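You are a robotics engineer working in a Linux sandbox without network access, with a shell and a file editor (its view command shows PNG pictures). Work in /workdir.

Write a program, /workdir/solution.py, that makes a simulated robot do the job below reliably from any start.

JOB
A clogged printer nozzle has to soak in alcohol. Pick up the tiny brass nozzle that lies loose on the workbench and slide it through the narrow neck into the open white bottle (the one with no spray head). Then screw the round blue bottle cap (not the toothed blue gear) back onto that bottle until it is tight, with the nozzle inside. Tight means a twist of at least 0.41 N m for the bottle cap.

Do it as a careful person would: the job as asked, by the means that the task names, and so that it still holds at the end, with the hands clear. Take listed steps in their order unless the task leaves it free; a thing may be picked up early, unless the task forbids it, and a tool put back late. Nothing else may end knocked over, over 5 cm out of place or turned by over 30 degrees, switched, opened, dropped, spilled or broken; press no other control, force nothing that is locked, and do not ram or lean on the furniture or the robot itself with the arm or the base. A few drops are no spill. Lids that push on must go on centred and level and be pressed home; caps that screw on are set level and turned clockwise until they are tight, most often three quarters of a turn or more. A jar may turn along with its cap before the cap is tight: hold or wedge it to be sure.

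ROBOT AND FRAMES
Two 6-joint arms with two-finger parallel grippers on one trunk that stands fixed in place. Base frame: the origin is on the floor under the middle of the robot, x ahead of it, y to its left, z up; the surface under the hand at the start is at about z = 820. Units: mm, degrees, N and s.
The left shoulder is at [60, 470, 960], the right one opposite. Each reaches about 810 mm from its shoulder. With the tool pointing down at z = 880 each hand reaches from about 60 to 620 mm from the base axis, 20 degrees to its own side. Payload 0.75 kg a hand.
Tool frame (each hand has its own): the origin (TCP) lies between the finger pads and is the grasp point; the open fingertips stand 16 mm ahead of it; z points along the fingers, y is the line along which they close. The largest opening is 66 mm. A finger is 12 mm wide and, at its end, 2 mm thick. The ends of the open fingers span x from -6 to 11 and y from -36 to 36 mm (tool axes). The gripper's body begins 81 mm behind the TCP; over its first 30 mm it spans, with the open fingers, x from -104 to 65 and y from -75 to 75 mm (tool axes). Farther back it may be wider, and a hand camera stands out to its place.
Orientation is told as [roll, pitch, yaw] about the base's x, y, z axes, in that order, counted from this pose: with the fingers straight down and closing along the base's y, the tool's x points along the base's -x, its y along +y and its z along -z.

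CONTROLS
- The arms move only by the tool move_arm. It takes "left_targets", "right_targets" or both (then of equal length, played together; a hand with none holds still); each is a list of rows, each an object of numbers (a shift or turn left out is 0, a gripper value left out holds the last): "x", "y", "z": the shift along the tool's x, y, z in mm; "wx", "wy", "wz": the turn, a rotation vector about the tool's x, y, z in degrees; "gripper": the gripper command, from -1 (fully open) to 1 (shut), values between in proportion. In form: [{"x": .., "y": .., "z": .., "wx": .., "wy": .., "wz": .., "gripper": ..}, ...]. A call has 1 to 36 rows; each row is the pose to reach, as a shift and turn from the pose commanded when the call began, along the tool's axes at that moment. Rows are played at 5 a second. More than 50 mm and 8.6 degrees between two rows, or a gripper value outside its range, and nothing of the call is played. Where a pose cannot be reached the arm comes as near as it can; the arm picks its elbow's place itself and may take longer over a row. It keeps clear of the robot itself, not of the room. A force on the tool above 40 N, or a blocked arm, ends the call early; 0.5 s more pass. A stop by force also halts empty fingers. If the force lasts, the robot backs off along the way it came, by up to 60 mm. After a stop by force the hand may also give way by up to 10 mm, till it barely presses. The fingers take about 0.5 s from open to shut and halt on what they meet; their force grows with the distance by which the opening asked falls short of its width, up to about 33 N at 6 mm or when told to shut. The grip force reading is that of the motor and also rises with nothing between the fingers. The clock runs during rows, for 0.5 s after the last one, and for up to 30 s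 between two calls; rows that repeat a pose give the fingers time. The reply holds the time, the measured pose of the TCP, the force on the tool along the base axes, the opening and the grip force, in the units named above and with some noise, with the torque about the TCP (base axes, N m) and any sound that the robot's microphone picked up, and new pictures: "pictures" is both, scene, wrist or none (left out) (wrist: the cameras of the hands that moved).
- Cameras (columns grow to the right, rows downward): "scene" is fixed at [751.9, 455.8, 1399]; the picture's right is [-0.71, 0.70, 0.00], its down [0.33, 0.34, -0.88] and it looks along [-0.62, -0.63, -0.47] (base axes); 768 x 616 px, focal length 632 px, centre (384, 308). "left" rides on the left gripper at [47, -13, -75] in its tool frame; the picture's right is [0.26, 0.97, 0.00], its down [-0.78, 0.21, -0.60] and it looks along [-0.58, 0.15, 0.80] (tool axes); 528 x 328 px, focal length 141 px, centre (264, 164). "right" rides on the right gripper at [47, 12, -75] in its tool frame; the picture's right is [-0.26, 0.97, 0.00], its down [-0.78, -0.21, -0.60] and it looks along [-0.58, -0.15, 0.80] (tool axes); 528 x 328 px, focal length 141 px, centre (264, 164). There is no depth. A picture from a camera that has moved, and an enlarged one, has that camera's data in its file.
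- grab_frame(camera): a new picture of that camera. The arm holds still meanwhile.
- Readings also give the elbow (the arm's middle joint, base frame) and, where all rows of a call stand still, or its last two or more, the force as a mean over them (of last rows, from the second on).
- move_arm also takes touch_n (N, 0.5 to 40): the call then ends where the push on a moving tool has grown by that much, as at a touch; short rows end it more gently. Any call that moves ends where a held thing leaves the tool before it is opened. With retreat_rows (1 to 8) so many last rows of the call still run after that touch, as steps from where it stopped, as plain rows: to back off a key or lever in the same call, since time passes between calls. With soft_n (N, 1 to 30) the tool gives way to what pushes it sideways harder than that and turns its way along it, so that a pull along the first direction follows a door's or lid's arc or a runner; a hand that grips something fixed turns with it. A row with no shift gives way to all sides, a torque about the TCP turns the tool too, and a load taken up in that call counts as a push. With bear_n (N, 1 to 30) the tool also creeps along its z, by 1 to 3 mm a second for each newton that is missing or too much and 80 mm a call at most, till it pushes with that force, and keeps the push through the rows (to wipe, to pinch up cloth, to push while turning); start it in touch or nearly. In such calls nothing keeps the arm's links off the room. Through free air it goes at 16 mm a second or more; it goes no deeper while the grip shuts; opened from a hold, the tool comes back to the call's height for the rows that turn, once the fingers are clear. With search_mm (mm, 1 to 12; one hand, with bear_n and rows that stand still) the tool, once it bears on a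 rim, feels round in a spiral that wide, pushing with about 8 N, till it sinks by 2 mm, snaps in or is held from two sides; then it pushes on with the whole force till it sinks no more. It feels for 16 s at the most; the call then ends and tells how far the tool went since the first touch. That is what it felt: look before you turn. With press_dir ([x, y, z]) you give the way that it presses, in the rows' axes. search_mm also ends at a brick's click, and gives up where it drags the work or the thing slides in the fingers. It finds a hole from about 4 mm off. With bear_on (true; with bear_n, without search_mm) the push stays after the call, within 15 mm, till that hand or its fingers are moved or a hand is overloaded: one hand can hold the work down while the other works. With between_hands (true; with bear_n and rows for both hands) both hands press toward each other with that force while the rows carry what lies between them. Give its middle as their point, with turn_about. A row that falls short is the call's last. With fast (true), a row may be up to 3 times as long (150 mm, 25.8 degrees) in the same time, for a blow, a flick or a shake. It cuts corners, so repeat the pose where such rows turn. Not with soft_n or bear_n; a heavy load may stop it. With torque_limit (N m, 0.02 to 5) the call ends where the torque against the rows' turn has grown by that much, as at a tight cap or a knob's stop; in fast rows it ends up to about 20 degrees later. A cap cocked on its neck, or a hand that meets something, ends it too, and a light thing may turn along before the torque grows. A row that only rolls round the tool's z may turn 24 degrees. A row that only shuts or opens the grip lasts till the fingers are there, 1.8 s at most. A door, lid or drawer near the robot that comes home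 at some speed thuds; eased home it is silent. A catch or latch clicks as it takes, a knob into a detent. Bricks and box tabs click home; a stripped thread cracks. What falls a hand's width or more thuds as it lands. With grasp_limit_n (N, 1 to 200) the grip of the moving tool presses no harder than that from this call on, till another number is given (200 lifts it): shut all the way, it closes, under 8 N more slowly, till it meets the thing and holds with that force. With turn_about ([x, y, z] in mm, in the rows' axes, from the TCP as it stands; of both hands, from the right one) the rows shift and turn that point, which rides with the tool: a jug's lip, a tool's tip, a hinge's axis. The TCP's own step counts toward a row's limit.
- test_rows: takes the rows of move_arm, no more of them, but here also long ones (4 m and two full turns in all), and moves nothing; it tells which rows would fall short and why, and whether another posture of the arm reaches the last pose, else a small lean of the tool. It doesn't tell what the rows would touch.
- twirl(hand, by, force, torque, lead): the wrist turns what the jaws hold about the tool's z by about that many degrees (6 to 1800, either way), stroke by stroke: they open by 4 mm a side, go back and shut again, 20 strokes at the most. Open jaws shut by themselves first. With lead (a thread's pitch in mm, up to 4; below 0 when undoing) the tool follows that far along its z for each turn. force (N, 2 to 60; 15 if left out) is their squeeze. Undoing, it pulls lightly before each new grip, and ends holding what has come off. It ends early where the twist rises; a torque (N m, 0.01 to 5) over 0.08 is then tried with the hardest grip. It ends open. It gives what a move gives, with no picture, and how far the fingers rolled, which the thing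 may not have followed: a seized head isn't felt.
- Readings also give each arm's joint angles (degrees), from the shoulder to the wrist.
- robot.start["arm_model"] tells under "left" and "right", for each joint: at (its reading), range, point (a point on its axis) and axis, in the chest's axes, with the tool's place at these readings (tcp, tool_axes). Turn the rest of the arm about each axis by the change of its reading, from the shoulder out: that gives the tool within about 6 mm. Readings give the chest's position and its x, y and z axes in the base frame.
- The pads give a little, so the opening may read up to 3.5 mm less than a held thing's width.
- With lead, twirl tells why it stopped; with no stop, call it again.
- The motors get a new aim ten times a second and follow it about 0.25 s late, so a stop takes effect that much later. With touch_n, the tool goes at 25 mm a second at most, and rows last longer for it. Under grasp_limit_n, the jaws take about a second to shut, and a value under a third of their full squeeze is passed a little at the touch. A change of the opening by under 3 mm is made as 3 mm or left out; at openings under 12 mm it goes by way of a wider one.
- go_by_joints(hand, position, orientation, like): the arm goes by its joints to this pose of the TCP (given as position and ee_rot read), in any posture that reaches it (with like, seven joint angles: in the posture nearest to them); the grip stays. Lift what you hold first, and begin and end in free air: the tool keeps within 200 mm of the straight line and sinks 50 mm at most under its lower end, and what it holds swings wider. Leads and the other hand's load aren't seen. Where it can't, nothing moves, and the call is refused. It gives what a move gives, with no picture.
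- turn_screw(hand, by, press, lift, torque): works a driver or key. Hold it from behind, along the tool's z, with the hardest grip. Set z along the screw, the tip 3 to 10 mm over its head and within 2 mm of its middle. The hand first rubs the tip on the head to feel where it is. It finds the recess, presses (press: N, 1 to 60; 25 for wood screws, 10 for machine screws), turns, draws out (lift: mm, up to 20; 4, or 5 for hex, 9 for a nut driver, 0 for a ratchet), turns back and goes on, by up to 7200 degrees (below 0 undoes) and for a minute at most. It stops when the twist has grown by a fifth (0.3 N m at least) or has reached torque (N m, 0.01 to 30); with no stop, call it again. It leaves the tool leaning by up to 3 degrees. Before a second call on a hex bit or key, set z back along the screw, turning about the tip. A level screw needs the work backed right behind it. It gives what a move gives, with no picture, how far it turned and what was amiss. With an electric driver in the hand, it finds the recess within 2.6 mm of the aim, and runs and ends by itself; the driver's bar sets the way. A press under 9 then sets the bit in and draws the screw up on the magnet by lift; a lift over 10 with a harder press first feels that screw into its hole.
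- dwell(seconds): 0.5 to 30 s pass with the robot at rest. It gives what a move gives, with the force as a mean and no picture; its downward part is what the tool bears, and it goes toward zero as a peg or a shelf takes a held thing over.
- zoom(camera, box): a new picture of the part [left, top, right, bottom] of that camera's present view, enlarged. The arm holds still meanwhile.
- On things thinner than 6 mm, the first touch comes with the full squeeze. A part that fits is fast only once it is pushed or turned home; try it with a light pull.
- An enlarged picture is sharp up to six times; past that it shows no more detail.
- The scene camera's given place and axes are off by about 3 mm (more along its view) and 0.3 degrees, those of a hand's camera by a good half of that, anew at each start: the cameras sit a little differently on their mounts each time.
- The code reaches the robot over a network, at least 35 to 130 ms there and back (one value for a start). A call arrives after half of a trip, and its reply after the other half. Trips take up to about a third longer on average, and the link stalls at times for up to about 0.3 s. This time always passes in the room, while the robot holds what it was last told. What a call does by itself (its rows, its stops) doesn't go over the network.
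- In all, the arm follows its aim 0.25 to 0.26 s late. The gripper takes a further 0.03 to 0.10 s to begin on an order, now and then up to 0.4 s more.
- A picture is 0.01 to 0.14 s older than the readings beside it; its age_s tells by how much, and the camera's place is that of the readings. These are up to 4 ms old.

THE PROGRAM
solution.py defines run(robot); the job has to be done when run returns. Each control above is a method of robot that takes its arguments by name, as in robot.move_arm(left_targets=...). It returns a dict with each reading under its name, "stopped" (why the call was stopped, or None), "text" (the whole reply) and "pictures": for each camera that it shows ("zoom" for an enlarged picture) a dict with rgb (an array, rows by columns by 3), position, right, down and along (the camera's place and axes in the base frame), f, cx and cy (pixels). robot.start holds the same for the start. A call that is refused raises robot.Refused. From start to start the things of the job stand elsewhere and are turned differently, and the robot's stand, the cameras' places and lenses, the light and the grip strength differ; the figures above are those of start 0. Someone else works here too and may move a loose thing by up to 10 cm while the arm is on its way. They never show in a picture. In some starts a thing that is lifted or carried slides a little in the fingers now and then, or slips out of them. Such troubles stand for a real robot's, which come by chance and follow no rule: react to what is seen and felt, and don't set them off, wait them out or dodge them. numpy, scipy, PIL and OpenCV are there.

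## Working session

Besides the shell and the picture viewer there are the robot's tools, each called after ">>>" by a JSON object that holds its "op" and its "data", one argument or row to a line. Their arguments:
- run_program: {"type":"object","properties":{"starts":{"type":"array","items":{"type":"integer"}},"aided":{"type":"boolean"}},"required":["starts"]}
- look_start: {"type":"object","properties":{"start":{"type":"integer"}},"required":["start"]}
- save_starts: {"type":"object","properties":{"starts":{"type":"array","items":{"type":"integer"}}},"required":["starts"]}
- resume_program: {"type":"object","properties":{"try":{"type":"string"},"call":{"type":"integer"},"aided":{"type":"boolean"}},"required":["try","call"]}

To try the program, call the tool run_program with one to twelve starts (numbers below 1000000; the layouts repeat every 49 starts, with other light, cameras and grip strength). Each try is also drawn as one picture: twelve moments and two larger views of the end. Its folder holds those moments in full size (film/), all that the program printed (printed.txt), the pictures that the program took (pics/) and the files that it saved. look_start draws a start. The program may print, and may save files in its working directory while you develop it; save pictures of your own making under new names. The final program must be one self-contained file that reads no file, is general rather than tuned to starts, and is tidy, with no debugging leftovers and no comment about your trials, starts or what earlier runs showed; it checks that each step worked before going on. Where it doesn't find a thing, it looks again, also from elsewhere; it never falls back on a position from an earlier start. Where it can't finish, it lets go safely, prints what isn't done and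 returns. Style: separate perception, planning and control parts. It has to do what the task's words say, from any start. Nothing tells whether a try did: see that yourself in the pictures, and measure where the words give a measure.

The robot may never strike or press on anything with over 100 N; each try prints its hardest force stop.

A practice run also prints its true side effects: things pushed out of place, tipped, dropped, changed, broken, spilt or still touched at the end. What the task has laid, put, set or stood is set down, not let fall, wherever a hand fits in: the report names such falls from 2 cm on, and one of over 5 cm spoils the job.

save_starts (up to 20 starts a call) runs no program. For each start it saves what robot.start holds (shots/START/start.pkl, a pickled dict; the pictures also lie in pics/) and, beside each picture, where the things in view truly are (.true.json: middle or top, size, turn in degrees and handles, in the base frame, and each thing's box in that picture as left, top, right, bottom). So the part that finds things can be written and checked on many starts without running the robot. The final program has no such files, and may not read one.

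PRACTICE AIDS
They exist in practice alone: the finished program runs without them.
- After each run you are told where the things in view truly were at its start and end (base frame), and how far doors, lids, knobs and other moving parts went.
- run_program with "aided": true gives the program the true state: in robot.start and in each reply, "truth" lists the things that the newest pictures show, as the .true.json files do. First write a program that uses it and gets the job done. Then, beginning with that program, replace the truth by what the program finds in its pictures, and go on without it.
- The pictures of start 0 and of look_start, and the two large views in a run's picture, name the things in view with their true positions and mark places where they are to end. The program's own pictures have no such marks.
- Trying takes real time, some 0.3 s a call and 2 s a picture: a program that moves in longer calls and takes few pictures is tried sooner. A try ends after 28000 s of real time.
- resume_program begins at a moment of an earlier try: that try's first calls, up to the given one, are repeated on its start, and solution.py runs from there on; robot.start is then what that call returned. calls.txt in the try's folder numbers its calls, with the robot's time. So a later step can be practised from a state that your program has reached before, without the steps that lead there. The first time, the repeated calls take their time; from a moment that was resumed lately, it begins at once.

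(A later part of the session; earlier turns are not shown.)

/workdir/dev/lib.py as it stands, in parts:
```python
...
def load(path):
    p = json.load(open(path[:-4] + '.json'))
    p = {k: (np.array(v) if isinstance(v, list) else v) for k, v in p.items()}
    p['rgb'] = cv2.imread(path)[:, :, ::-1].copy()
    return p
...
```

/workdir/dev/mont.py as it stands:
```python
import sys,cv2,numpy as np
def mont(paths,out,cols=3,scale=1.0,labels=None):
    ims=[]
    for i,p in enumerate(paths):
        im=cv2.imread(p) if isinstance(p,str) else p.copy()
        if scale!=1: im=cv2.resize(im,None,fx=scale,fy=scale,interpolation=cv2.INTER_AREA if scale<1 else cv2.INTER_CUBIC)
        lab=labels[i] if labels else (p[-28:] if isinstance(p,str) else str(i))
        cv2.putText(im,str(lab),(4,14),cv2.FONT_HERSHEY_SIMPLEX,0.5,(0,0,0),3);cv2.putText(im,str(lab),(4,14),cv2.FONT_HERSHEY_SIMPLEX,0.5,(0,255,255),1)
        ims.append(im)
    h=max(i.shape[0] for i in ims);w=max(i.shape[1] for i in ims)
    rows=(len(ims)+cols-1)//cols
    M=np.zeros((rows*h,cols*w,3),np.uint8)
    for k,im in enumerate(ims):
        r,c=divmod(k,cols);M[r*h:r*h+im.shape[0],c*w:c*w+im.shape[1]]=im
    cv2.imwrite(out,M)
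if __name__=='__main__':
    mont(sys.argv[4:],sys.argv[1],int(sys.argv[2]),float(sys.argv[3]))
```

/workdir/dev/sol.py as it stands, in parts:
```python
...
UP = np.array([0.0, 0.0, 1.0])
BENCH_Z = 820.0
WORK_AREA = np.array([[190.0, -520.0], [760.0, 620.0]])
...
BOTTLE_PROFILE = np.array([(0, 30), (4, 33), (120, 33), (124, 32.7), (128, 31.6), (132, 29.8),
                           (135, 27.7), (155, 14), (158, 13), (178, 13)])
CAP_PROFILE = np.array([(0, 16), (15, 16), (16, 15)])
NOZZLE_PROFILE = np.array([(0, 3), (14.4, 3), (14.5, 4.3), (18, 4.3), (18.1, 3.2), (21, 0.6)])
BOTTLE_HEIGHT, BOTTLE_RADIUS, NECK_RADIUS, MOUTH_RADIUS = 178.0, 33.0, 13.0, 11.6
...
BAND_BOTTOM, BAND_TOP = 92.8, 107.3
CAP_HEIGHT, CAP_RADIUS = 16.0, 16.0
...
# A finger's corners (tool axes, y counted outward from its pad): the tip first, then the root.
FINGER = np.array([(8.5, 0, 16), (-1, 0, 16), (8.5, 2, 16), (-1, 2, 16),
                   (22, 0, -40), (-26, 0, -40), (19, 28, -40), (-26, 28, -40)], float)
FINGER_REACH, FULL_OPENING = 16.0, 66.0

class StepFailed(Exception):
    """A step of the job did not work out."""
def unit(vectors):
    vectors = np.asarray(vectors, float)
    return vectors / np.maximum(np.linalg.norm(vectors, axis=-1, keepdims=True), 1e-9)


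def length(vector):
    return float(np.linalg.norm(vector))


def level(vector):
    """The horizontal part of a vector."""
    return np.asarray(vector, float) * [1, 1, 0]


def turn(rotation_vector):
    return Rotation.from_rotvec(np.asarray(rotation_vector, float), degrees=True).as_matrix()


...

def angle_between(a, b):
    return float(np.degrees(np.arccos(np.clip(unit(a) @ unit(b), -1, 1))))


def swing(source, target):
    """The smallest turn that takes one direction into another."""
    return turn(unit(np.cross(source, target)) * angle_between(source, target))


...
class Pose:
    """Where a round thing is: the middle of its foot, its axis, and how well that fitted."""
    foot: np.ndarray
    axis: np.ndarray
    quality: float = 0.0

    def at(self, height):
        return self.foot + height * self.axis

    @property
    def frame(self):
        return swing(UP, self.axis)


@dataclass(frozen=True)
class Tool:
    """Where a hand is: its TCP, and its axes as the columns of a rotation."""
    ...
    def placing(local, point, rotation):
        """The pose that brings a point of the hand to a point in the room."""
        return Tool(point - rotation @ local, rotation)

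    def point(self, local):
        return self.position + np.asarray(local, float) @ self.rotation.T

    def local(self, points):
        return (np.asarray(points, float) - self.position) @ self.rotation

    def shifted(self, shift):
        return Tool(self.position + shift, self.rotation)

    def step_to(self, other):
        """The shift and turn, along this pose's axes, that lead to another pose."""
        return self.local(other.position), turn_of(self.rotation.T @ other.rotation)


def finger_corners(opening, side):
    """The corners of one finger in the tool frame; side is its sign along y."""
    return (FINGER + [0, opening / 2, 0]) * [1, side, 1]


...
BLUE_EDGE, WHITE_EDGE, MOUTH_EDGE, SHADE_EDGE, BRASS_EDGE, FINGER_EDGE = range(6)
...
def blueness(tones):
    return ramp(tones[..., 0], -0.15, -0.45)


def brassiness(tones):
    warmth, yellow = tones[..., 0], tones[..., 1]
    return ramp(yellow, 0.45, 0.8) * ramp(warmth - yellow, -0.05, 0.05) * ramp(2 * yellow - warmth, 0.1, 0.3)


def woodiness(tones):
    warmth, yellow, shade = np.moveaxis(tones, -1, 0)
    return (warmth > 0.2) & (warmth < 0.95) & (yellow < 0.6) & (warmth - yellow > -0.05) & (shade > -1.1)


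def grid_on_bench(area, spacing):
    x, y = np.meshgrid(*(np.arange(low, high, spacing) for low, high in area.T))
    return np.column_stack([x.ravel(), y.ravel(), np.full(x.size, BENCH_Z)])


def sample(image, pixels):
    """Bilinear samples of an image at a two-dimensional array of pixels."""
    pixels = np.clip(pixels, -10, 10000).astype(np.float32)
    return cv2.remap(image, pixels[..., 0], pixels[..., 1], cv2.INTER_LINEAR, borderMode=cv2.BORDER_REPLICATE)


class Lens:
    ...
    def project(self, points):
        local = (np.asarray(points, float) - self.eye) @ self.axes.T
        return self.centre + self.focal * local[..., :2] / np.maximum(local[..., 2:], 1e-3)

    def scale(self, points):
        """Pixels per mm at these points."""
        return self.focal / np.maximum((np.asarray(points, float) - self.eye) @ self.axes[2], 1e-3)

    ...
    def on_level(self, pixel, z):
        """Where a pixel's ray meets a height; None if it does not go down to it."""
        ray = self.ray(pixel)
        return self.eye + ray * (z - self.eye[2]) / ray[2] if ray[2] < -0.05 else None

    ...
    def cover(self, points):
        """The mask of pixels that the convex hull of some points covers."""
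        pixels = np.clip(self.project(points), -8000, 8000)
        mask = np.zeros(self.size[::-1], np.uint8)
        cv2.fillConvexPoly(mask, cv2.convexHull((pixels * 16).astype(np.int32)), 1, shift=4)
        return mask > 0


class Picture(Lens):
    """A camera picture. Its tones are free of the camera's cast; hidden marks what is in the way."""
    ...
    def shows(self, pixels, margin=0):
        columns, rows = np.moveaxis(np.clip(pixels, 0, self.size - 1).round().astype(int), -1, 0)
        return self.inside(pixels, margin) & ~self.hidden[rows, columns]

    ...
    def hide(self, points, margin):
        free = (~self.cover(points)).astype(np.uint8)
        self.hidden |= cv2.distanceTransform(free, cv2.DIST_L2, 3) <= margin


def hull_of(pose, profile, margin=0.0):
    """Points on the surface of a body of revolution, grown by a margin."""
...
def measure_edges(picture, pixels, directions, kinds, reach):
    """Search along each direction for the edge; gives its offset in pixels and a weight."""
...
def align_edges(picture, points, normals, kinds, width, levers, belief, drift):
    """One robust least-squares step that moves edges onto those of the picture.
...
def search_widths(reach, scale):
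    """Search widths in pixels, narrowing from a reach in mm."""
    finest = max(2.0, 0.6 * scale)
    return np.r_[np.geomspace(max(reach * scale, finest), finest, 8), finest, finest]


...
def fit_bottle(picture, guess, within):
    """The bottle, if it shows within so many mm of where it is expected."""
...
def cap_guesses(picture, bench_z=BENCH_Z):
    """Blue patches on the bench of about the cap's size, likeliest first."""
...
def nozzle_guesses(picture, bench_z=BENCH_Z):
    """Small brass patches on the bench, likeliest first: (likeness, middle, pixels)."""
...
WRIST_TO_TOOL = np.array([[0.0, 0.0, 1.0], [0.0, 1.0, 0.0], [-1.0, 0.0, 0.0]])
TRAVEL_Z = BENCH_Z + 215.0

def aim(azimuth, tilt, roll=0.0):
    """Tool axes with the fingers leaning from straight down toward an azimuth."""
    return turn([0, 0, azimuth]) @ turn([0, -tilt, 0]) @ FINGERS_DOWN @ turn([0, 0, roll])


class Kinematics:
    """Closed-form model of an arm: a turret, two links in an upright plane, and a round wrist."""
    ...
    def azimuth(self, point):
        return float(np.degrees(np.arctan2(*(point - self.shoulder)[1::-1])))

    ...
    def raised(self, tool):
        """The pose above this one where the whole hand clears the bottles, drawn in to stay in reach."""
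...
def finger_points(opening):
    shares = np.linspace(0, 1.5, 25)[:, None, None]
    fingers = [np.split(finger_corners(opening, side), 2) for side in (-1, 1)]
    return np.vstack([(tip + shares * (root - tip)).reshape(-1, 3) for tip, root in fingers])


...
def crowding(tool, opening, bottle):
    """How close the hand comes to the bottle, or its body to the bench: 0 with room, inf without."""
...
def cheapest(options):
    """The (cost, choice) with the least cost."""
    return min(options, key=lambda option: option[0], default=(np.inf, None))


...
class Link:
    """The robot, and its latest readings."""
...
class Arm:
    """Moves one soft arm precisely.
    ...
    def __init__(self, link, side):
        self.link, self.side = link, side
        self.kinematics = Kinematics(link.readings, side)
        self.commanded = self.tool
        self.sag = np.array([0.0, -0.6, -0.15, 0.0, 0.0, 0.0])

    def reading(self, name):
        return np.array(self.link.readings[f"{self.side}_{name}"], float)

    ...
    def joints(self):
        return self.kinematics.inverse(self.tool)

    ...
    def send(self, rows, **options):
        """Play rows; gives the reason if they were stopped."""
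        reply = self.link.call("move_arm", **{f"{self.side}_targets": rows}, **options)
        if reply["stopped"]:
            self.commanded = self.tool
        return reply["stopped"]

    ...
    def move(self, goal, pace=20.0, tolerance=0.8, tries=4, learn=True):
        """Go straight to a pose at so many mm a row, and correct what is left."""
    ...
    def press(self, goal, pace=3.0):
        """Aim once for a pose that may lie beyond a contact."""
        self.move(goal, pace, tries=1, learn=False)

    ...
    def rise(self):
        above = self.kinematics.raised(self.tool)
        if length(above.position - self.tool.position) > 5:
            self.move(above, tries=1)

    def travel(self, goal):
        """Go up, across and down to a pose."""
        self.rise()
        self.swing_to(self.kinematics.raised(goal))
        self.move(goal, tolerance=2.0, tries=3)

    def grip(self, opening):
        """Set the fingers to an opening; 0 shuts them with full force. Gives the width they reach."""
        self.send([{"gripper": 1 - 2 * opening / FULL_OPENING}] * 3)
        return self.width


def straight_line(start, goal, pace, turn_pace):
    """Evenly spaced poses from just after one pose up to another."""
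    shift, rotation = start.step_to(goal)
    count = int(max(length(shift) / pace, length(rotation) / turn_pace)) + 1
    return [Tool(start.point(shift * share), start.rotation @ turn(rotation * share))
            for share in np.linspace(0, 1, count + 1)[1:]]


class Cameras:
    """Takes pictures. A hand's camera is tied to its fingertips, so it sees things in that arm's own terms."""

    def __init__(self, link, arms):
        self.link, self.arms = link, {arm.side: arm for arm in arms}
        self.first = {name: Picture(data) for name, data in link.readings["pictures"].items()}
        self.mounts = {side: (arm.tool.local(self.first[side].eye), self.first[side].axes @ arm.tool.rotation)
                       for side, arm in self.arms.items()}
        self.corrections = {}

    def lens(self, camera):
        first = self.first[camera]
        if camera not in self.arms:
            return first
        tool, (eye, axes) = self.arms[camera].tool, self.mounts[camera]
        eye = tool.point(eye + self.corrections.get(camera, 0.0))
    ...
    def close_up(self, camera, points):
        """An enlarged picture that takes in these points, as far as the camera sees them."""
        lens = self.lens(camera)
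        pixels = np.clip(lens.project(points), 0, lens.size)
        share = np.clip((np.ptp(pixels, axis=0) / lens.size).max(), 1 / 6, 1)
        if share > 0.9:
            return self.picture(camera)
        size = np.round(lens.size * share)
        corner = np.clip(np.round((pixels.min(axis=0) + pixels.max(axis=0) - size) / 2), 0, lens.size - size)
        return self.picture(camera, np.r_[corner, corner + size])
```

>>> {"op": "run_program", "data": {
  "starts": [3,8,11,16],
  "aided": true
}}

```text
start 3: the program ran to its end; ended at 33 s after 32 calls; force stops 0; side effects: none; picture: runs/014_start3/film.png
truly, at the start (base frame, mm): brass nozzle middle [363.0, 63.0, 830.0], turned 66.0 degrees; alcohol bottle middle [433.0, 96.0, 909.0], turned 101.0 degrees; bottle cap middle [410.0, -170.0, 828.0], turned -90.0 degrees; test cube middle [430.0, 283.0, 830.0], turned -90.0 degrees; spray bottle trigger middle [643.0, 0.0, 1000.0], turned to -0.0 degrees (shut 0.0, open 20.0)
truly, at the end (base frame, mm): brass nozzle middle [363.0, 63.0, 830.0], turned 66.0 degrees; alcohol bottle middle [433.0, 96.0, 909.0], turned 101.0 degrees; test cube middle [430.0, 283.0, 830.0], turned -90.0 degrees; bottle cap middle [410.0, -170.0, 828.0], turned -90.0 degrees; printed panel middle [625.0, 325.0, 830.0], turned -97.0 degrees; sanding block middle [610.0, 195.0, 835.0], turned 22.0 degrees; digital caliper middle [654.0, 423.0, 823.0], turned 0.0 degrees; dryer plug middle [708.0, -195.0, 867.0], turned -90.0 degrees; printer plug middle [708.0, -310.0, 867.0], turned -90.0 degrees; alcohol spray bottle middle [650.0, -30.0, 932.0], turned -76.0 degrees; printed gear middle [740.0, 310.0, 827.0], turned -90.0 degrees; sponge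 middle [635.0, 85.0, 836.0]; lamp plug middle [708.0, -425.0, 867.0], turned -90.0 degrees; spray bottle trigger middle [643.0, 0.0, 1000.0], turned to -0.0 degrees (shut 0.0, open 20.0); printed gear middle [750.0, 380.0, 827.0], turned -83.0 degrees; scrap tub middle [755.0, 195.0, 845.0], turned -95.0 degrees
truly, parts that move: spray bottle trigger turns from 0 (shut) to 20 (open) degrees: -0 at the start, -0 to -0 on the way, -0 at the end; caliper slider slides from 0 (shut) to 130 (open) mm: -0 at the start, -0 to -0 on the way, -0 at the end
left [-0.9  0.7  0.5] [ 0.38 -0.29  0.05 -0.96 -0.17  0.68] [ 47.3  -13.27 -75.32]
66 66.0 [ 47.04 -13.01 -75.05] 0.09373342662983408
50 49.9 [ 47.08 -12.79 -75.07] 0.08763274443245692
34 34.0 [ 47.06 -12.79 -75.17] 0.07880384344261876
18 18.0 [ 47.28 -13.18 -74.91] 0.08668338670138763
0 0.0 [ 47.25 -13.22 -74.91] 0.06786509953519328
66 66.0 [ 47.2  -12.99 -75.1 ] 0.08099417796932724
right [ 0.  -0.6 -1.1] [ 0.19 -0.13 -0.05 -0.25 -0.02  0.17] [ 47.81  11.99 -76.  ]
66 66.0 [ 47.72  12.17 -75.59] 0.02004927261578537
50 49.9 [ 47.73  12.29 -75.61] 0.012375875375312373
34 34.0 [ 47.81  12.31 -75.49] 0.07005846260650317
18 18.0 [ 47.71  12.32 -75.6 ] 0.05642300838904313
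0 0.0 [ 47.9   11.97 -75.86] 0.04276809405257537
66 66.0 [ 47.38  11.79 -76.02] 0.05052585631331785

start 8: the program ran to its end; ended at 29 s after 30 calls; force stops 0; side effects: none; picture: runs/014_start8/film.png
truly, at the start (base frame, mm): brass nozzle middle [491.0, 161.0, 830.0], turned -16.0 degrees; alcohol bottle middle [455.0, 98.0, 909.0], turned 169.0 degrees; lamp head middle [544.0, -560.0, 977.0], turned to -0.0 degrees (shut 0.0, open 60.0); spray bottle trigger middle [593.0, 100.0, 1000.0], turned to -0.0 degrees (shut 0.0, open 20.0); lamp neck middle [549.0, -680.0, 986.0], turned to -0.1 degrees (shut 0.0, open 50.0); test cube middle [473.0, 270.0, 830.0], turned -90.0 degrees; alcohol spray bottle middle [600.0, 70.0, 932.0], turned -76.0 degrees; bottle cap middle [360.0, -70.0, 828.0], turned -90.0 degrees
truly, at the end (base frame, mm): brass nozzle middle [491.0, 161.0, 830.0], turned -16.0 degrees; alcohol bottle middle [455.0, 98.0, 909.0], turned 169.0 degrees; test cube middle [473.0, 270.0, 830.0], turned -90.0 degrees; sanding block middle [560.0, 295.0, 835.0], turned 22.0 degrees; bottle cap middle [360.0, -70.0, 828.0], turned -90.0 degrees; printed panel middle [575.0, 425.0, 830.0], turned -97.0 degrees; sponge middle [585.0, 185.0, 836.0]; printer plug middle [658.0, -210.0, 867.0], turned -90.0 degrees; lamp plug middle [658.0, -325.0, 867.0], turned -90.0 degrees; dryer plug middle [658.0, -95.0, 867.0], turned -90.0 degrees; printed gear middle [690.0, 410.0, 827.0], turned -90.0 degrees; spray bottle trigger middle [593.0, 100.0, 1000.0], turned to -0.0 degrees (shut 0.0, open 20.0); scrap tub middle [705.0, 295.0, 845.0], turned -95.0 degrees; alcohol spray bottle middle [600.0, 70.0, 932.0],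 turned -76.0 degrees; printed gear middle [700.0, 480.0, 827.0], turned -83.0 degrees; lamp head middle [544.0, -560.0, 977.0], turned to -0.0 degrees (shut 0.0, open 60.0)
truly, parts that move: lamp head turns from 0 (shut) to 60 (open) degrees: -0 at the start, -0 to -0 on the way, -0 at the end; spray bottle trigger turns from 0 (shut) to 20 (open) degrees: -0 at the start, -0 to -0 on the way, -0 at the end; lamp neck turns from 0 (shut) to 50 (open) degrees: -0.1 at the start, -0.1 to -0.1 on the way, -0.1 at the end
left [0.5 0.  0.1] [ 0.05 -0.34  0.17 -0.26 -0.22  0.39] [ 46.73 -11.93 -75.1 ]
66 66.0 [ 47.06 -12.2  -75.3 ] 0.05554979727467377
50 49.9 [ 47.06 -12.2  -75.3 ] 0.056403154120142934
34 34.1 [ 47.06 -12.2  -75.3 ] 0.05501775615157384
18 18.0 [ 47.19 -11.92 -75.22] 0.05718029738728656
0 0.0 [ 47.05 -11.97 -75.29] 0.07219927967520384
66 66.0 [ 47.27 -12.18 -75.44] 0.07404107258342527
right [-0.7 -0.7 -0.8] [-0.07 -0.66  0.1   0.06 -0.3   0.02] [ 46.88  12.84 -75.77]
66 66.0 [ 46.37  12.82 -75.56] 0.04993362507969895
50 49.9 [ 46.38  12.7  -75.56] 0.044005007585560446
34 34.1 [ 46.38  12.7  -75.56] 0.0470808110144979
18 18.0 [ 46.43  12.62 -75.57] 0.050156451238884736
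0 0.0 [ 46.51  12.67 -75.58] 0.05767201545899714
66 66.0 [ 46.43  12.62 -75.57] 0.056307241329918906

start 11: the program ran to its end; ended at 33 s after 31 calls; force stops 0; side effects: none; picture: runs/014_start11/film.png
truly, at the start (base frame, mm): brass nozzle middle [352.0, 106.0, 830.0], turned 164.0 degrees; alcohol bottle middle [411.0, 22.0, 909.0], turned -167.0 degrees; lamp head middle [544.0, -560.0, 977.0], turned to -0.0 degrees (shut 0.0, open 60.0); lamp neck middle [549.0, -680.0, 986.0], turned to -0.1 degrees (shut 0.0, open 50.0); spray bottle trigger middle [593.0, 100.0, 1000.0], turned to -0.0 degrees (shut 0.0, open 20.0); test cube middle [428.0, 270.0, 830.0], turned -90.0 degrees; bottle cap middle [360.0, -70.0, 828.0], turned -90.0 degrees; alcohol spray bottle middle [600.0, 70.0, 932.0], turned -76.0 degrees
truly, at the end (base frame, mm): brass nozzle middle [352.0, 106.0, 830.0], turned 164.0 degrees; alcohol bottle middle [411.0, 22.0, 909.0], turned -167.0 degrees; test cube middle [428.0, 270.0, 830.0], turned -90.0 degrees; sanding block middle [560.0, 295.0, 835.0], turned 22.0 degrees; bottle cap middle [360.0, -70.0, 828.0], turned -90.0 degrees; printed panel middle [575.0, 425.0, 830.0], turned -97.0 degrees; sponge middle [585.0, 185.0, 836.0]; printer plug middle [658.0, -210.0, 867.0], turned -90.0 degrees; lamp plug middle [658.0, -325.0, 867.0], turned -90.0 degrees; dryer plug middle [658.0, -95.0, 867.0], turned -90.0 degrees; printed gear middle [690.0, 410.0, 827.0], turned -90.0 degrees; spray bottle trigger middle [593.0, 100.0, 1000.0], turned to -0.0 degrees (shut 0.0, open 20.0); scrap tub middle [705.0, 295.0, 845.0], turned -95.0 degrees; alcohol spray bottle middle [600.0, 70.0, 932.0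], turned -76.0 degrees; printed gear middle [700.0, 480.0, 827.0], turned -83.0 degrees; failed print middle [760.0, 185.0, 830.0], turned -75.0 degrees
truly, parts that move: lamp head turns from 0 (shut) to 60 (open) degrees: -0 at the start, -0 to -0 on the way, -0 at the end; lamp neck turns from 0 (shut) to 50 (open) degrees: -0.1 at the start, -0.1 to -0.1 on the way, -0.1 at the end; spray bottle trigger turns from 0 (shut) to 20 (open) degrees: -0 at the start, -0 to -0 on the way, -0 at the end
left [-0.6 -0.9  0.2] [ 0.4  -0.21 -0.23 -0.7  -0.09  0.75] [ 47.58 -12.31 -75.18]
66 66.1 [ 47.53 -12.52 -75.18] 0.07511394941368904
50 50.0 [ 47.53 -12.24 -75.18] 0.0680785285426001
34 33.9 [ 47.44 -12.62 -75.29] 0.07683635290204582
18 17.8 [ 47.37 -12.52 -75.28] 0.07541794432771101
0 0.0 [ 47.27 -12.43 -75.37] 0.0740770166913281
66 66.1 [ 47.29 -12.43 -75.27] 0.0719225561618981
right [0.5 0.6 0.4] [-0.14 -0.75  0.17  0.15 -0.25 -0.05] [ 47.31  12.91 -75.45]
66 66.1 [ 46.95  12.65 -75.71] 0.07748959881318512
50 50.0 [ 47.39  12.94 -75.59] 0.058289334596252906
34 33.9 [ 47.31  12.86 -75.68] 0.07551533771507472
18 17.8 [ 47.27  12.94 -75.58] 0.06990888198102134
0 0.0 [ 47.33  12.86 -75.59] 0.057828671000462455
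66 65.8 [ 47.33  12.86 -75.59] 0.046064451917941805

start 16: the program ran to its end; ended at 30 s after 30 calls; force stops 0; side effects: none; picture: runs/014_start16/film.png
truly, at the start (base frame, mm): brass nozzle middle [267.0, 93.0, 830.0], turned 6.0 degrees; alcohol bottle middle [430.0, 72.0, 909.0], turned 19.0 degrees; lamp head middle [544.0, -560.0, 977.0], turned to -0.0 degrees (shut 0.0, open 60.0); spray bottle trigger middle [593.0, 100.0, 1000.0], turned to -0.0 degrees (shut 0.0, open 20.0); lamp neck middle [549.0, -680.0, 986.0], turned to -0.1 degrees (shut 0.0, open 50.0); test cube middle [328.0, 270.0, 830.0], turned -90.0 degrees; alcohol spray bottle middle [600.0, 70.0, 932.0], turned -76.0 degrees; bottle cap middle [360.0, -70.0, 828.0], turned -90.0 degrees
truly, at the end (base frame, mm): brass nozzle middle [267.0, 93.0, 830.0], turned 6.0 degrees; alcohol bottle middle [430.0, 72.0, 909.0], turned 19.0 degrees; test cube middle [328.0, 270.0, 830.0], turned -90.0 degrees; sanding block middle [560.0, 295.0, 835.0], turned 22.0 degrees; bottle cap middle [360.0, -70.0, 828.0], turned -90.0 degrees; printed panel middle [575.0, 425.0, 830.0], turned -97.0 degrees; sponge middle [585.0, 185.0, 836.0]; printer plug middle [658.0, -210.0, 867.0], turned -90.0 degrees; lamp plug middle [658.0, -325.0, 867.0], turned -90.0 degrees; dryer plug middle [658.0, -95.0, 867.0], turned -90.0 degrees; spray bottle trigger middle [593.0, 100.0, 1000.0], turned to -0.0 degrees (shut 0.0, open 20.0); printed gear middle [690.0, 410.0, 827.0], turned -90.0 degrees; scrap tub middle [705.0, 295.0, 845.0], turned -95.0 degrees; alcohol spray bottle middle [600.0, 70.0, 932.0], turned -76.0 degrees; lamp head middle [544.0, -560.0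, 977.0], turned to -0.0 degrees (shut 0.0, open 60.0); printed gear middle [700.0, 480.0, 827.0], turned -83.0 degrees
truly, parts that move: lamp head turns from 0 (shut) to 60 (open) degrees: -0 at the start, -0 to -0 on the way, -0 at the end; spray bottle trigger turns from 0 (shut) to 20 (open) degrees: -0 at the start, -0 to -0 on the way, -0 at the end; lamp neck turns from 0 (shut) to 50 (open) degrees: -0.1 at the start, -0.1 to -0.1 on the way, -0.1 at the end
left [-0.5 -0.5  1.8] [ 0.19 -0.04 -0.25 -0.5   0.04  0.39] [ 47.1  -11.96 -75.16]
66 66.1 [ 46.92 -12.01 -75.16] 0.07715134818713626
50 50.1 [ 47.07 -12.11 -74.93] 0.03636337741455242
34 33.9 [ 47.22 -12.03 -75.1 ] 0.04452141944387433
18 17.9 [ 47.02 -12.11 -75.22] 0.05089666320345194
0 0.0 [ 47.09 -12.12 -75.26] 0.02171173198850196
66 65.8 [ 46.91 -12.11 -75.21] 0.029934183643482215
right [ 1.9 -0.6 -0.1] [-0.09 -0.48 -0.16  0.42 -0.26 -0.13] [ 46.7   12.89 -75.45]
66 66.1 [ 46.75  12.79 -75.43] 0.04521890559036523
50 50.1 [ 46.61  12.66 -75.3 ] 0.04309360084579572
34 33.9 [ 46.62  12.7  -75.48] 0.07187481358281617
18 17.9 [ 46.6  12.9 -75.4] 0.06391377993548855
0 0.0 [ 46.6   12.65 -75.42] 0.05776534260978419
66 65.8 [ 46.63  12.53 -75.45] 0.11203610582344392
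```

```bash
cd /workdir/dev; cat > t.py <<'EOF'
from dbg import *
from mont import mont
D=pickle.load(open('../runs/014_start8/fingers.pkl','rb'))
mont([d[6][:,:,::-1].copy() for d in D if d[1]<60 or 1][:5]+[d[6][:,:,::-1].copy() for d in D][6:10],'m1.png',3,1)
EOF
python3 t.py
```

```text
(no output)
```

View /workdir/dev/m1.png

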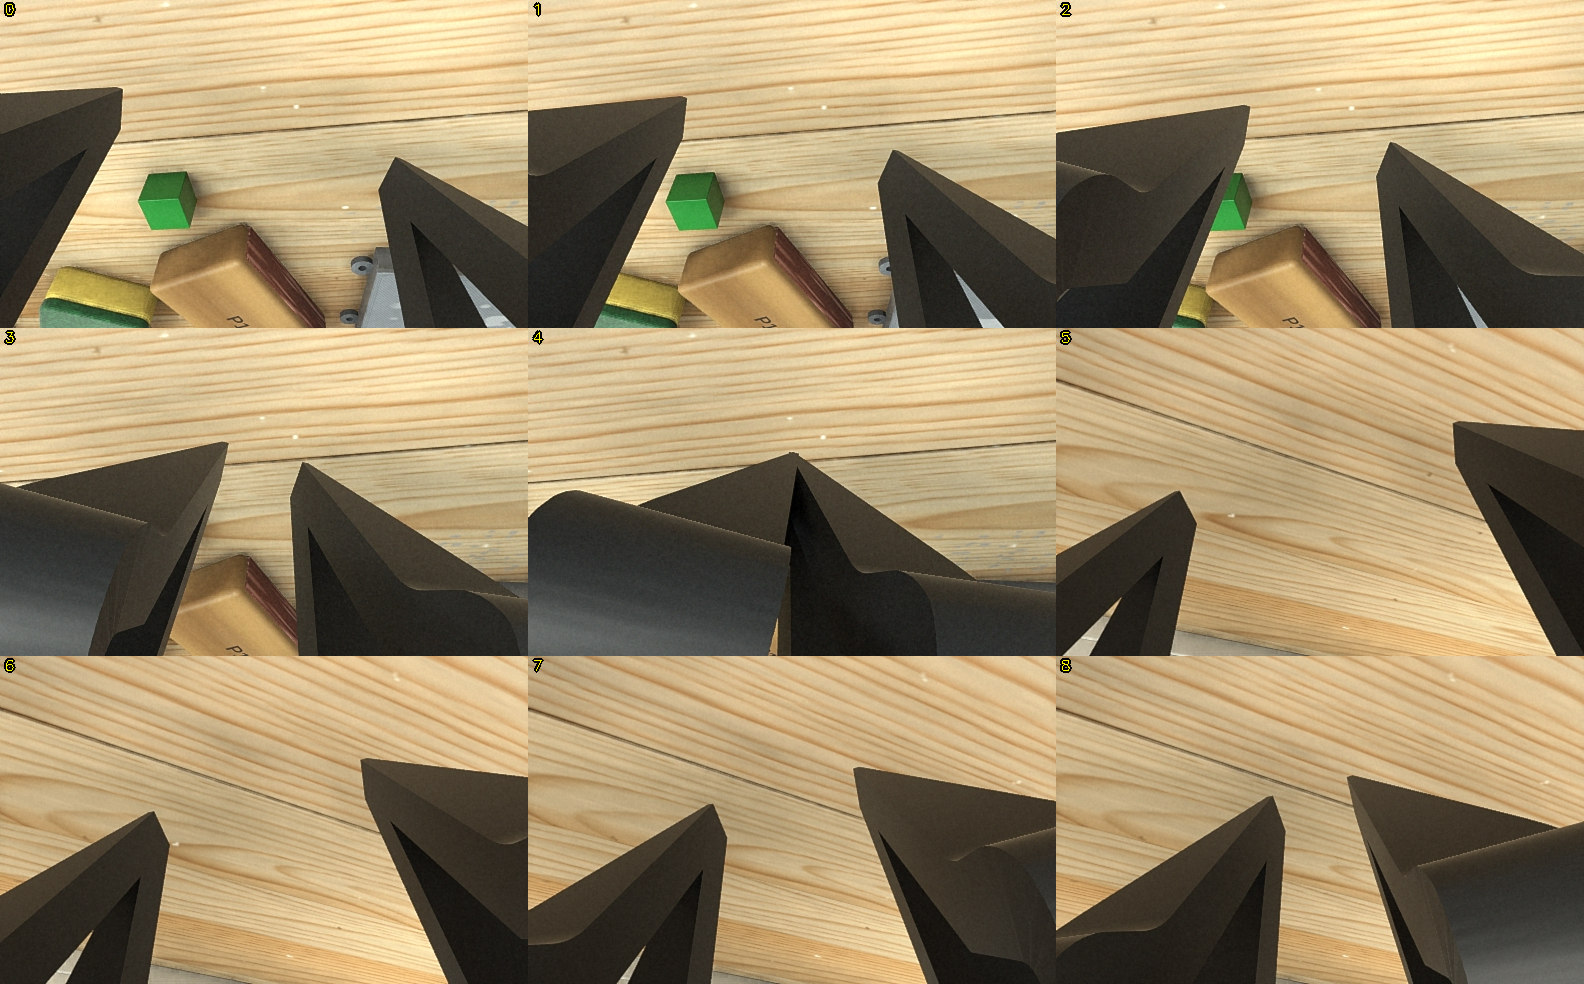

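```bash
cd /workdir/dev; cat > t.py <<'EOF'
from dbg import *
from mont import mont
from scipy.optimize import least_squares
P=[]
for k,s in enumerate((3,8,11,16)):
    for side,w,eye,axes,f,c,rgb in pickle.load(open(f'../runs/014_start{s}/fingers.pkl','rb')):
        if w<30: continue
        p=Picture(dict(rgb=rgb,position=eye,right=axes[0],down=axes[1],along=axes[2],f=f,cx=c[0]+.5,cy=c[1]+.5),np.array([0,0,5.4]))
        P.append((2*k+(side=='right'),w,p))
def chain(v): return np.array([[v[0],v[1],-10],[v[2],v[3],v[5]],[v[2],v[8],v[5]],[v[4],v[8],v[5]],[v[6],v[7],-10]])
SEG=[(0,1,.15,.9),(2,3,.2,.8),(3,4,.1,.7)]
def pts(v,w,sh):
    C=chain(v); X=[];Tn=[]
    for sg in(-1,1):
        c=(C+[0,w/2,0])*[1,sg,1]
        for a,b,lo,hi in SEG:
            for t in np.linspace(lo,hi,10): X.append(c[a]+(c[b]-c[a])*t-sh); Tn.append((c[b]-c[a])*sg)
    return np.array(X),np.array(Tn)
v=np.r_[13,13,8.5,1.5,-1,16,-12,3,0,np.zeros(24)]
for width in (16,10,6,4,3,3):
    obs=[]
    for k,w,p in P:
        X,Tn=pts(v,w,v[9+3*k:12+3*k]); u=p.project(X); d=unit(p.project(X+0.01*Tn)-u); n=d[:,::-1]*[1,-1]; n=-n
        f,wt=measure_edges(p,u,n,np.full(len(u),FINGER_EDGE),width)
        obs.append((u+n*f[:,None],n,wt))
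    def res(v):
        out=[]
        for (k,w,p),(u,n,wt) in zip(P,obs):
            X,_=pts(v,w,v[9+3*k:12+3*k]); out.append(np.sum((p.project(X)-u)*n,1)*wt)
        return np.r_[np.concatenate(out),v[9:]*0.3]
    r=least_squares(res,v,loss='soft_l1'); v=r.x
    print(width,np.mean([o[2].mean() for o in obs]),np.median(np.abs(r.fun)),np.sqrt(np.mean(r.fun**2)))
print(chain(v)); print(v[9:].reshape(-1,3))
EOF
python3 t.py
```

```text
16 0.9647072896584481 0.33951935008174994 1.8616853508969304
10 0.9619524390339695 0.3186156126066252 1.0442444317681083
6 0.9512032555789726 0.3344552978832884 0.6671867573238254
4 0.9462885455451517 0.3350472843722568 0.5639881254486351
3 0.9455150076260906 0.3336652156157364 0.5626703262165612
3 0.9458603823901891 0.3366511102325942 0.5633779087332292
[[ 11.85  14.39 -10.  ]
 [  6.28   3.11  16.97]
 [  6.28  -0.01  16.97]
 [ -3.29  -0.01  16.97]
 [-12.98   2.69 -10.  ]]
[[-0.81  1.87 -0.38]
 [-1.27  0.48  1.89]
 [-1.15  1.08 -0.24]
 [-0.11  0.27  1.32]
 [ 1.63 -0.46 -3.28]
 [-0.95  0.54  3.19]
 [ 2.5  -0.56 -3.61]
 [ 0.63 -0.17  0.24]]
```

```bash
cd /workdir/dev; python3 - <<'EOF'
p='src/0_head.py'; s=open(p).read()
a=s.index('FINGER = np.array'); b=s.index('FINGER_REACH')
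s=s[:a]+'''FINGER = np.array([(7, 0, 16), (-2.6, 0, 16), (7, 3.1, 16), (-2.6, 3.1, 16),
                   (18.6, 5.6, -40), (-22.7, 5.6, -40), (18.6, 26.5, -40), (-22.7, 26.5, -40)])
'''+s[b:]
s=s.replace("FINGER_REACH, FULL_OPENING = 16.0, 66.0","FULL_OPENING = 66.0")
s=s.replace('''def angle_between(a, b):''','''def azimuth_of(vector):
    return float(np.degrees(np.arctan2(vector[1], vector[0])))


def angle_between(a, b):''')
s=s.replace('''    def step_to(self, other):''','''    def held(self, pose):
        """A thing's pose in the tool frame."""
        return Pose(self.local(pose.foot), pose.axis @ self.rotation, pose.quality)

    def holding(self, held):
        """The pose in the room of a thing whose pose in the tool frame is known."""
        return Pose(self.point(held.foot), self.rotation @ held.axis, held.quality)

    def step_to(self, other):''')
s=s.replace('''    @property
    def frame(self):''','''    @property
    def upright(self):
        return self.axis[2] > 0.7

    @property
    def frame(self):''')
open(p,'w').write(s)
p='src/2_planning.py'; s=open(p).read()
s=s.replace("return float(np.degrees(np.arctan2(*(point - self.shoulder)[1::-1])))","return azimuth_of(point - self.shoulder)")
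open(p,'w').write(s)
EOF
cat >> src/1_perception.py <<'EOF'
def fit_cap(picture, guess, within):
    """The cap on the bench, if it shows within so many mm of where it is expected."""
    tones = picture.tones()
    for start in cap_guesses(picture, guess.foot[2]):
        if length(start.foot - guess.foot) > within:
            continue
        fit = fit_pose(picture, cap_edges, replace(start, axis=guess.axis), CAP_HEIGHT / 2, 5.0, lean=3.0, height=8.0)
        top = picture.cover(hull_of(fit, np.array([(CAP_HEIGHT, CAP_RADIUS - 2.5)]))) & ~picture.hidden
        if fit.quality > 0.6 and top.any() and (blueness(tones[top]) > 0.3).mean() > 0.97:
            return fit
    return None


def fit_nozzle(picture, guess, within):
    """The nozzle, standing or lying, if it shows within so many mm of where it is expected."""
    bench_z = guess.foot[2] - (0 if guess.upright else 3)
    for _, middle, blob in nozzle_guesses(picture, bench_z):
        if length(level(middle - guess.at(10.5))) > within + 8:
            continue
        pixel = blob.mean(axis=0)
        long_way = np.linalg.svd(blob - pixel, full_matrices=False)[2][0]
        lying = picture.on_level(pixel, bench_z + 3.7)
        along = unit(picture.on_level(pixel + long_way, bench_z + 3.7) - lying)
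        starts = [Pose(picture.on_level(pixel, bench_z + 11.5) - 11.5 * UP, UP)]
        starts += [Pose(lying - 11.5 * axis, axis) for axis in unit([0.07 * UP + along, 0.07 * UP - along])]
        fits = [fit_pose(picture, nozzle_edges, start, 10.5, 3.0, lean=lean, height=5.0)
                for start, lean in zip(starts, (2.0, 4.0, 4.0))]
        best = max(fits, key=lambda pose: pose.quality + 0.1 * pose.upright)
        if best.quality > 0.5:
            return best
    return None


def shows_brass(picture, pose):
    """Whether there is brass where this pose of the nozzle would have it."""
    there = picture.cover(hull_of(pose, NOZZLE_PROFILE, 3.0))
    return (brassiness(picture.tones()[there]) > 0.3).sum() > 15 * picture.scale(pose.foot) ** 2


def bare_bench(pictures, points):
    """Which points of the bench show as bare wood in any of the pictures."""
    bare = np.zeros(len(points), bool)
    for picture in pictures:
        pixels = picture.project(points)
        wood = sample(woodiness(picture.tones()).astype(np.float32), pixels[None])[0] > 0.5
        bare |= wood & picture.shows(pixels)
    return bare


def camera_offset(picture, tool, opening):
    """How far a hand's camera sits from its given place, judged by the outline of the fingertips."""
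    points, tangents, inward = [], [], []
    for side in (-1, 1):
        corners = tool.point(finger_corners(opening, side))
        for first, second, shares in ((2, 6, (0.07, 0.4)), (0, 1, (0.2, 0.8)), (1, 5, (0.04, 0.25))):
            for share in np.linspace(*shares, 10):
                points.append(corners[first] + share * (corners[second] - corners[first]))
                tangents.append(corners[second] - corners[first])
                inward.append(0.85 * corners[:4].mean(axis=0) + 0.15 * corners[4:].mean(axis=0) - points[-1])
    normals = unit(np.cross(tangents, points - picture.eye))
    normals *= -np.sign(np.sum(normals * inward, axis=1))[:, None]
    shift, kinds = np.zeros(3), np.full(len(points), FINGER_EDGE)
    for width in search_widths(4.0, float(picture.scale(tool.position))):
        change, in_place = align_edges(picture, points + shift, normals, kinds, width, normals, np.eye(3) / 5, shift)
        shift = shift + change
    return -shift if in_place.mean() > 0.6 and length(shift) < 8 else None


EOF
cat >> src/2_planning.py <<'EOF'
# Where in the hand each thing is held, and how wide the fingers stand on the way to it.
NOZZLE_GRIP, NOZZLE_OPENING = np.array([2.0, 0.0, 9.0]), 32.0
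CAP_GRIP, CAP_OPENING = np.array([1.0, 0.0, 11.0]), 50.0
BOTTLE_GRIP, BOTTLE_GRIP_HEIGHT = np.array([0.0, 0.0, -6.0]), 110.0
BEARINGS = np.arange(-75, 76, 15)


def kept_above(tool, opening, z):
    """The same pose, raised if need be so that the fingertips stay above a height."""
    return tool.shifted(UP * max(z - tool.point(finger_points(opening))[:, 2].min(), 0))


def nozzle_grasp(nozzle, rotation):
    """A standing nozzle is pinched by its head, a lying one with the fingertips down on the bench."""
    if nozzle.upright:
        return Tool.placing(NOZZLE_GRIP, nozzle.at(16.0), rotation)
    across = swing(rotation[:, 1], rotation[:, 1] - level(nozzle.axis) * (rotation[:, 1] @ nozzle.axis))
    tool = Tool.placing(np.array([2.0, 0.0, 14.0]), nozzle.at(12.0), across @ rotation)
    return kept_above(tool, NOZZLE_OPENING, nozzle.at(12.0)[2] - 3.5)


def nozzle_drop(bottle, held, rotation):
    """The pose that holds the nozzle's lower part in the mouth, with the fingers just off the rim."""
    lower = held.at(6.0) if (rotation @ held.axis)[2] > 0 else held.at(15.0)
    tool = Tool.placing(lower, bottle.at(BOTTLE_HEIGHT - 6), rotation)
    return kept_above(tool, NOZZLE_OPENING, bottle.at(BOTTLE_HEIGHT)[2] + 2.5)


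def cap_grasp(cap, rotation):
    """From straight above, the tool takes on the cap's axis; a leaning hand keeps its lean."""
    if angle_between(rotation[:, 2], -UP) < 8:
        rotation = swing(rotation[:, 2], -cap.axis) @ rotation
    return kept_above(Tool.placing(CAP_GRIP, cap.at(CAP_HEIGHT / 2), rotation), CAP_OPENING, cap.foot[2] + 2.5)


def cap_over_neck(bottle, held, rotation):
    """The pose that sets the held cap level on the rim."""
    upright = swing(rotation @ unit(held.axis - UP), bottle.axis) @ rotation
    return Tool.placing(held.foot, bottle.at(BOTTLE_HEIGHT), upright)


def bottle_grasp(bottle, azimuth):
    """The fingers lie nearly level on both sides of the body."""
    return Tool.placing(BOTTLE_GRIP, bottle.at(BOTTLE_GRIP_HEIGHT), bottle.frame @ aim(azimuth, 85))


def approach_cost(kinematics, tool, opening, bottle):
    """The cost of coming straight down to a pose."""
    strain = max(kinematics.strain(tool), kinematics.strain(tool.shifted(50 * UP)))
    return strain + crowding(tool, opening, bottle) if np.isfinite(strain) else strain


def drop_postures(kinematics, bottle):
    """The (strain, rotation) of each way in which an arm can reach over the bottle's mouth."""
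    rotations = [aim(kinematics.azimuth(bottle.foot) + bearing, tilt)
                 for bearing, tilt in product(BEARINGS[2:-2], range(10, 91, 10))]
    tools = [Tool.placing(NOZZLE_GRIP, bottle.at(BOTTLE_HEIGHT + 10), rotation) for rotation in rotations]
    postures = [(max(kinematics.strain(tool.shifted(rise * UP)) for rise in (0, 20, 40)), tool.rotation) for tool in tools]
    return [posture for posture in postures if np.isfinite(posture[0])]


def plan_drop(postures, held_axis):
    """The (cost, rotation) of the easiest posture that holds the nozzle about upright."""
    leans = [np.degrees(np.arccos(min(abs((rotation @ held_axis)[2]), 1))) for _, rotation in postures]
    return cheapest((strain + (lean / 25) ** 2, rotation)
                    for (strain, rotation), lean in zip(postures, leans) if lean < 52)


def plan_nozzle_grasp(kinematics, nozzle, bottle):
    """The (cost, rotation) of an arm's best way to take the nozzle, with the drop in mind."""
    if nozzle.upright:
        angles = product(kinematics.azimuth(nozzle.foot) + BEARINGS, (10, 20, 30, 40))
    else:
        angles = product(azimuth_of(nozzle.axis) + np.array([0, 180]), (-30, -20, -10, 0, 10, 20, 30))
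    postures, options = drop_postures(kinematics, bottle), []
    for azimuth, tilt in angles:
        tool = nozzle_grasp(nozzle, aim(azimuth, tilt))
        cost = approach_cost(kinematics, tool, NOZZLE_OPENING, bottle) + (abs(tilt) / 60) ** 2
        if np.isfinite(cost):
            options.append((cost + plan_drop(postures, nozzle.axis @ tool.rotation)[0], tool.rotation))
    return cheapest(options)


def plan_cap_grasp(kinematics, cap, bottle, leaning):
    """The (cost, rotation) of the best way to take the cap, from straight above or with a leaning hand."""
    if leaning:
        angles = product(np.arange(-120, 121, 15), (-40, -30, -20, 20, 30, 40))
    else:
        angles = product(np.arange(-135, 136, 15), (0,))
    options = []
    for bearing, tilt in angles:
        tool = cap_grasp(cap, aim(kinematics.azimuth(cap.foot) + bearing, tilt))
        options.append((approach_cost(kinematics, tool, CAP_OPENING, bottle) + (bearing / 150) ** 2, tool.rotation))
    return cheapest(options)


def cluttered_share(clutter, start, end, radius):
    """How much of a lane along the bench is not known to be bare."""
    shares = np.clip((clutter - start) @ (end - start) / max(length(end - start) ** 2, 1), 0, 1)
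    within = np.linalg.norm(level(clutter - start - shares[:, None] * (end - start)), axis=1) < radius
    return within.sum() * MAP_SPACING ** 2 / (np.pi * radius ** 2)


def plan_cap_place(kinematics, cap, bottle, rotation, clutter):
    """A bare place near the cap where it can be set down and then taken from straight above."""
    options = []
    for shift in grid_on_bench(np.array([[-120.0, -120.0], [121.0, 121.0]]), 30.0) * [1, 1, 0]:
        place = Pose(cap.foot + shift, UP)
        above = cap_grasp(place, aim(kinematics.azimuth(place.foot), 0))
        cost = approach_cost(kinematics, above, CAP_OPENING, bottle)
        if np.isfinite(cost):
            cost += approach_cost(kinematics, cap_grasp(place, rotation), CAP_OPENING, bottle)
            options.append((cost + length(shift) / 100 + 30 * cluttered_share(clutter, place.foot, place.foot, 50), shift))
    return cheapest(options)


def plan_capping_place(holder, turner, bottle, clutter):
    """The nearest bare place where one arm can hold the bottle while the other stands straight above it."""
    options = []
    for foot in [bottle.foot, *grid_on_bench(np.array([[250.0, -300.0], [520.0, 60.0]]), 15.0)]:
        place = Pose(np.append(foot[:2], BENCH_Z), UP)
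        above = Tool(place.at(BOTTLE_HEIGHT + 45), aim(turner.azimuth(place.foot), 0))
        cost = turner.strain(above)
        if np.isfinite(cost):
            cost += holder.strain(bottle_grasp(place, holder.azimuth(place.foot)))
            cost += 20 * cluttered_share(clutter, place.foot, place.foot, 58)
            cost += 20 * cluttered_share(clutter, bottle.foot, place.foot, 40)
            options.append((cost + length(level(foot - bottle.foot)) / 60, place.foot))
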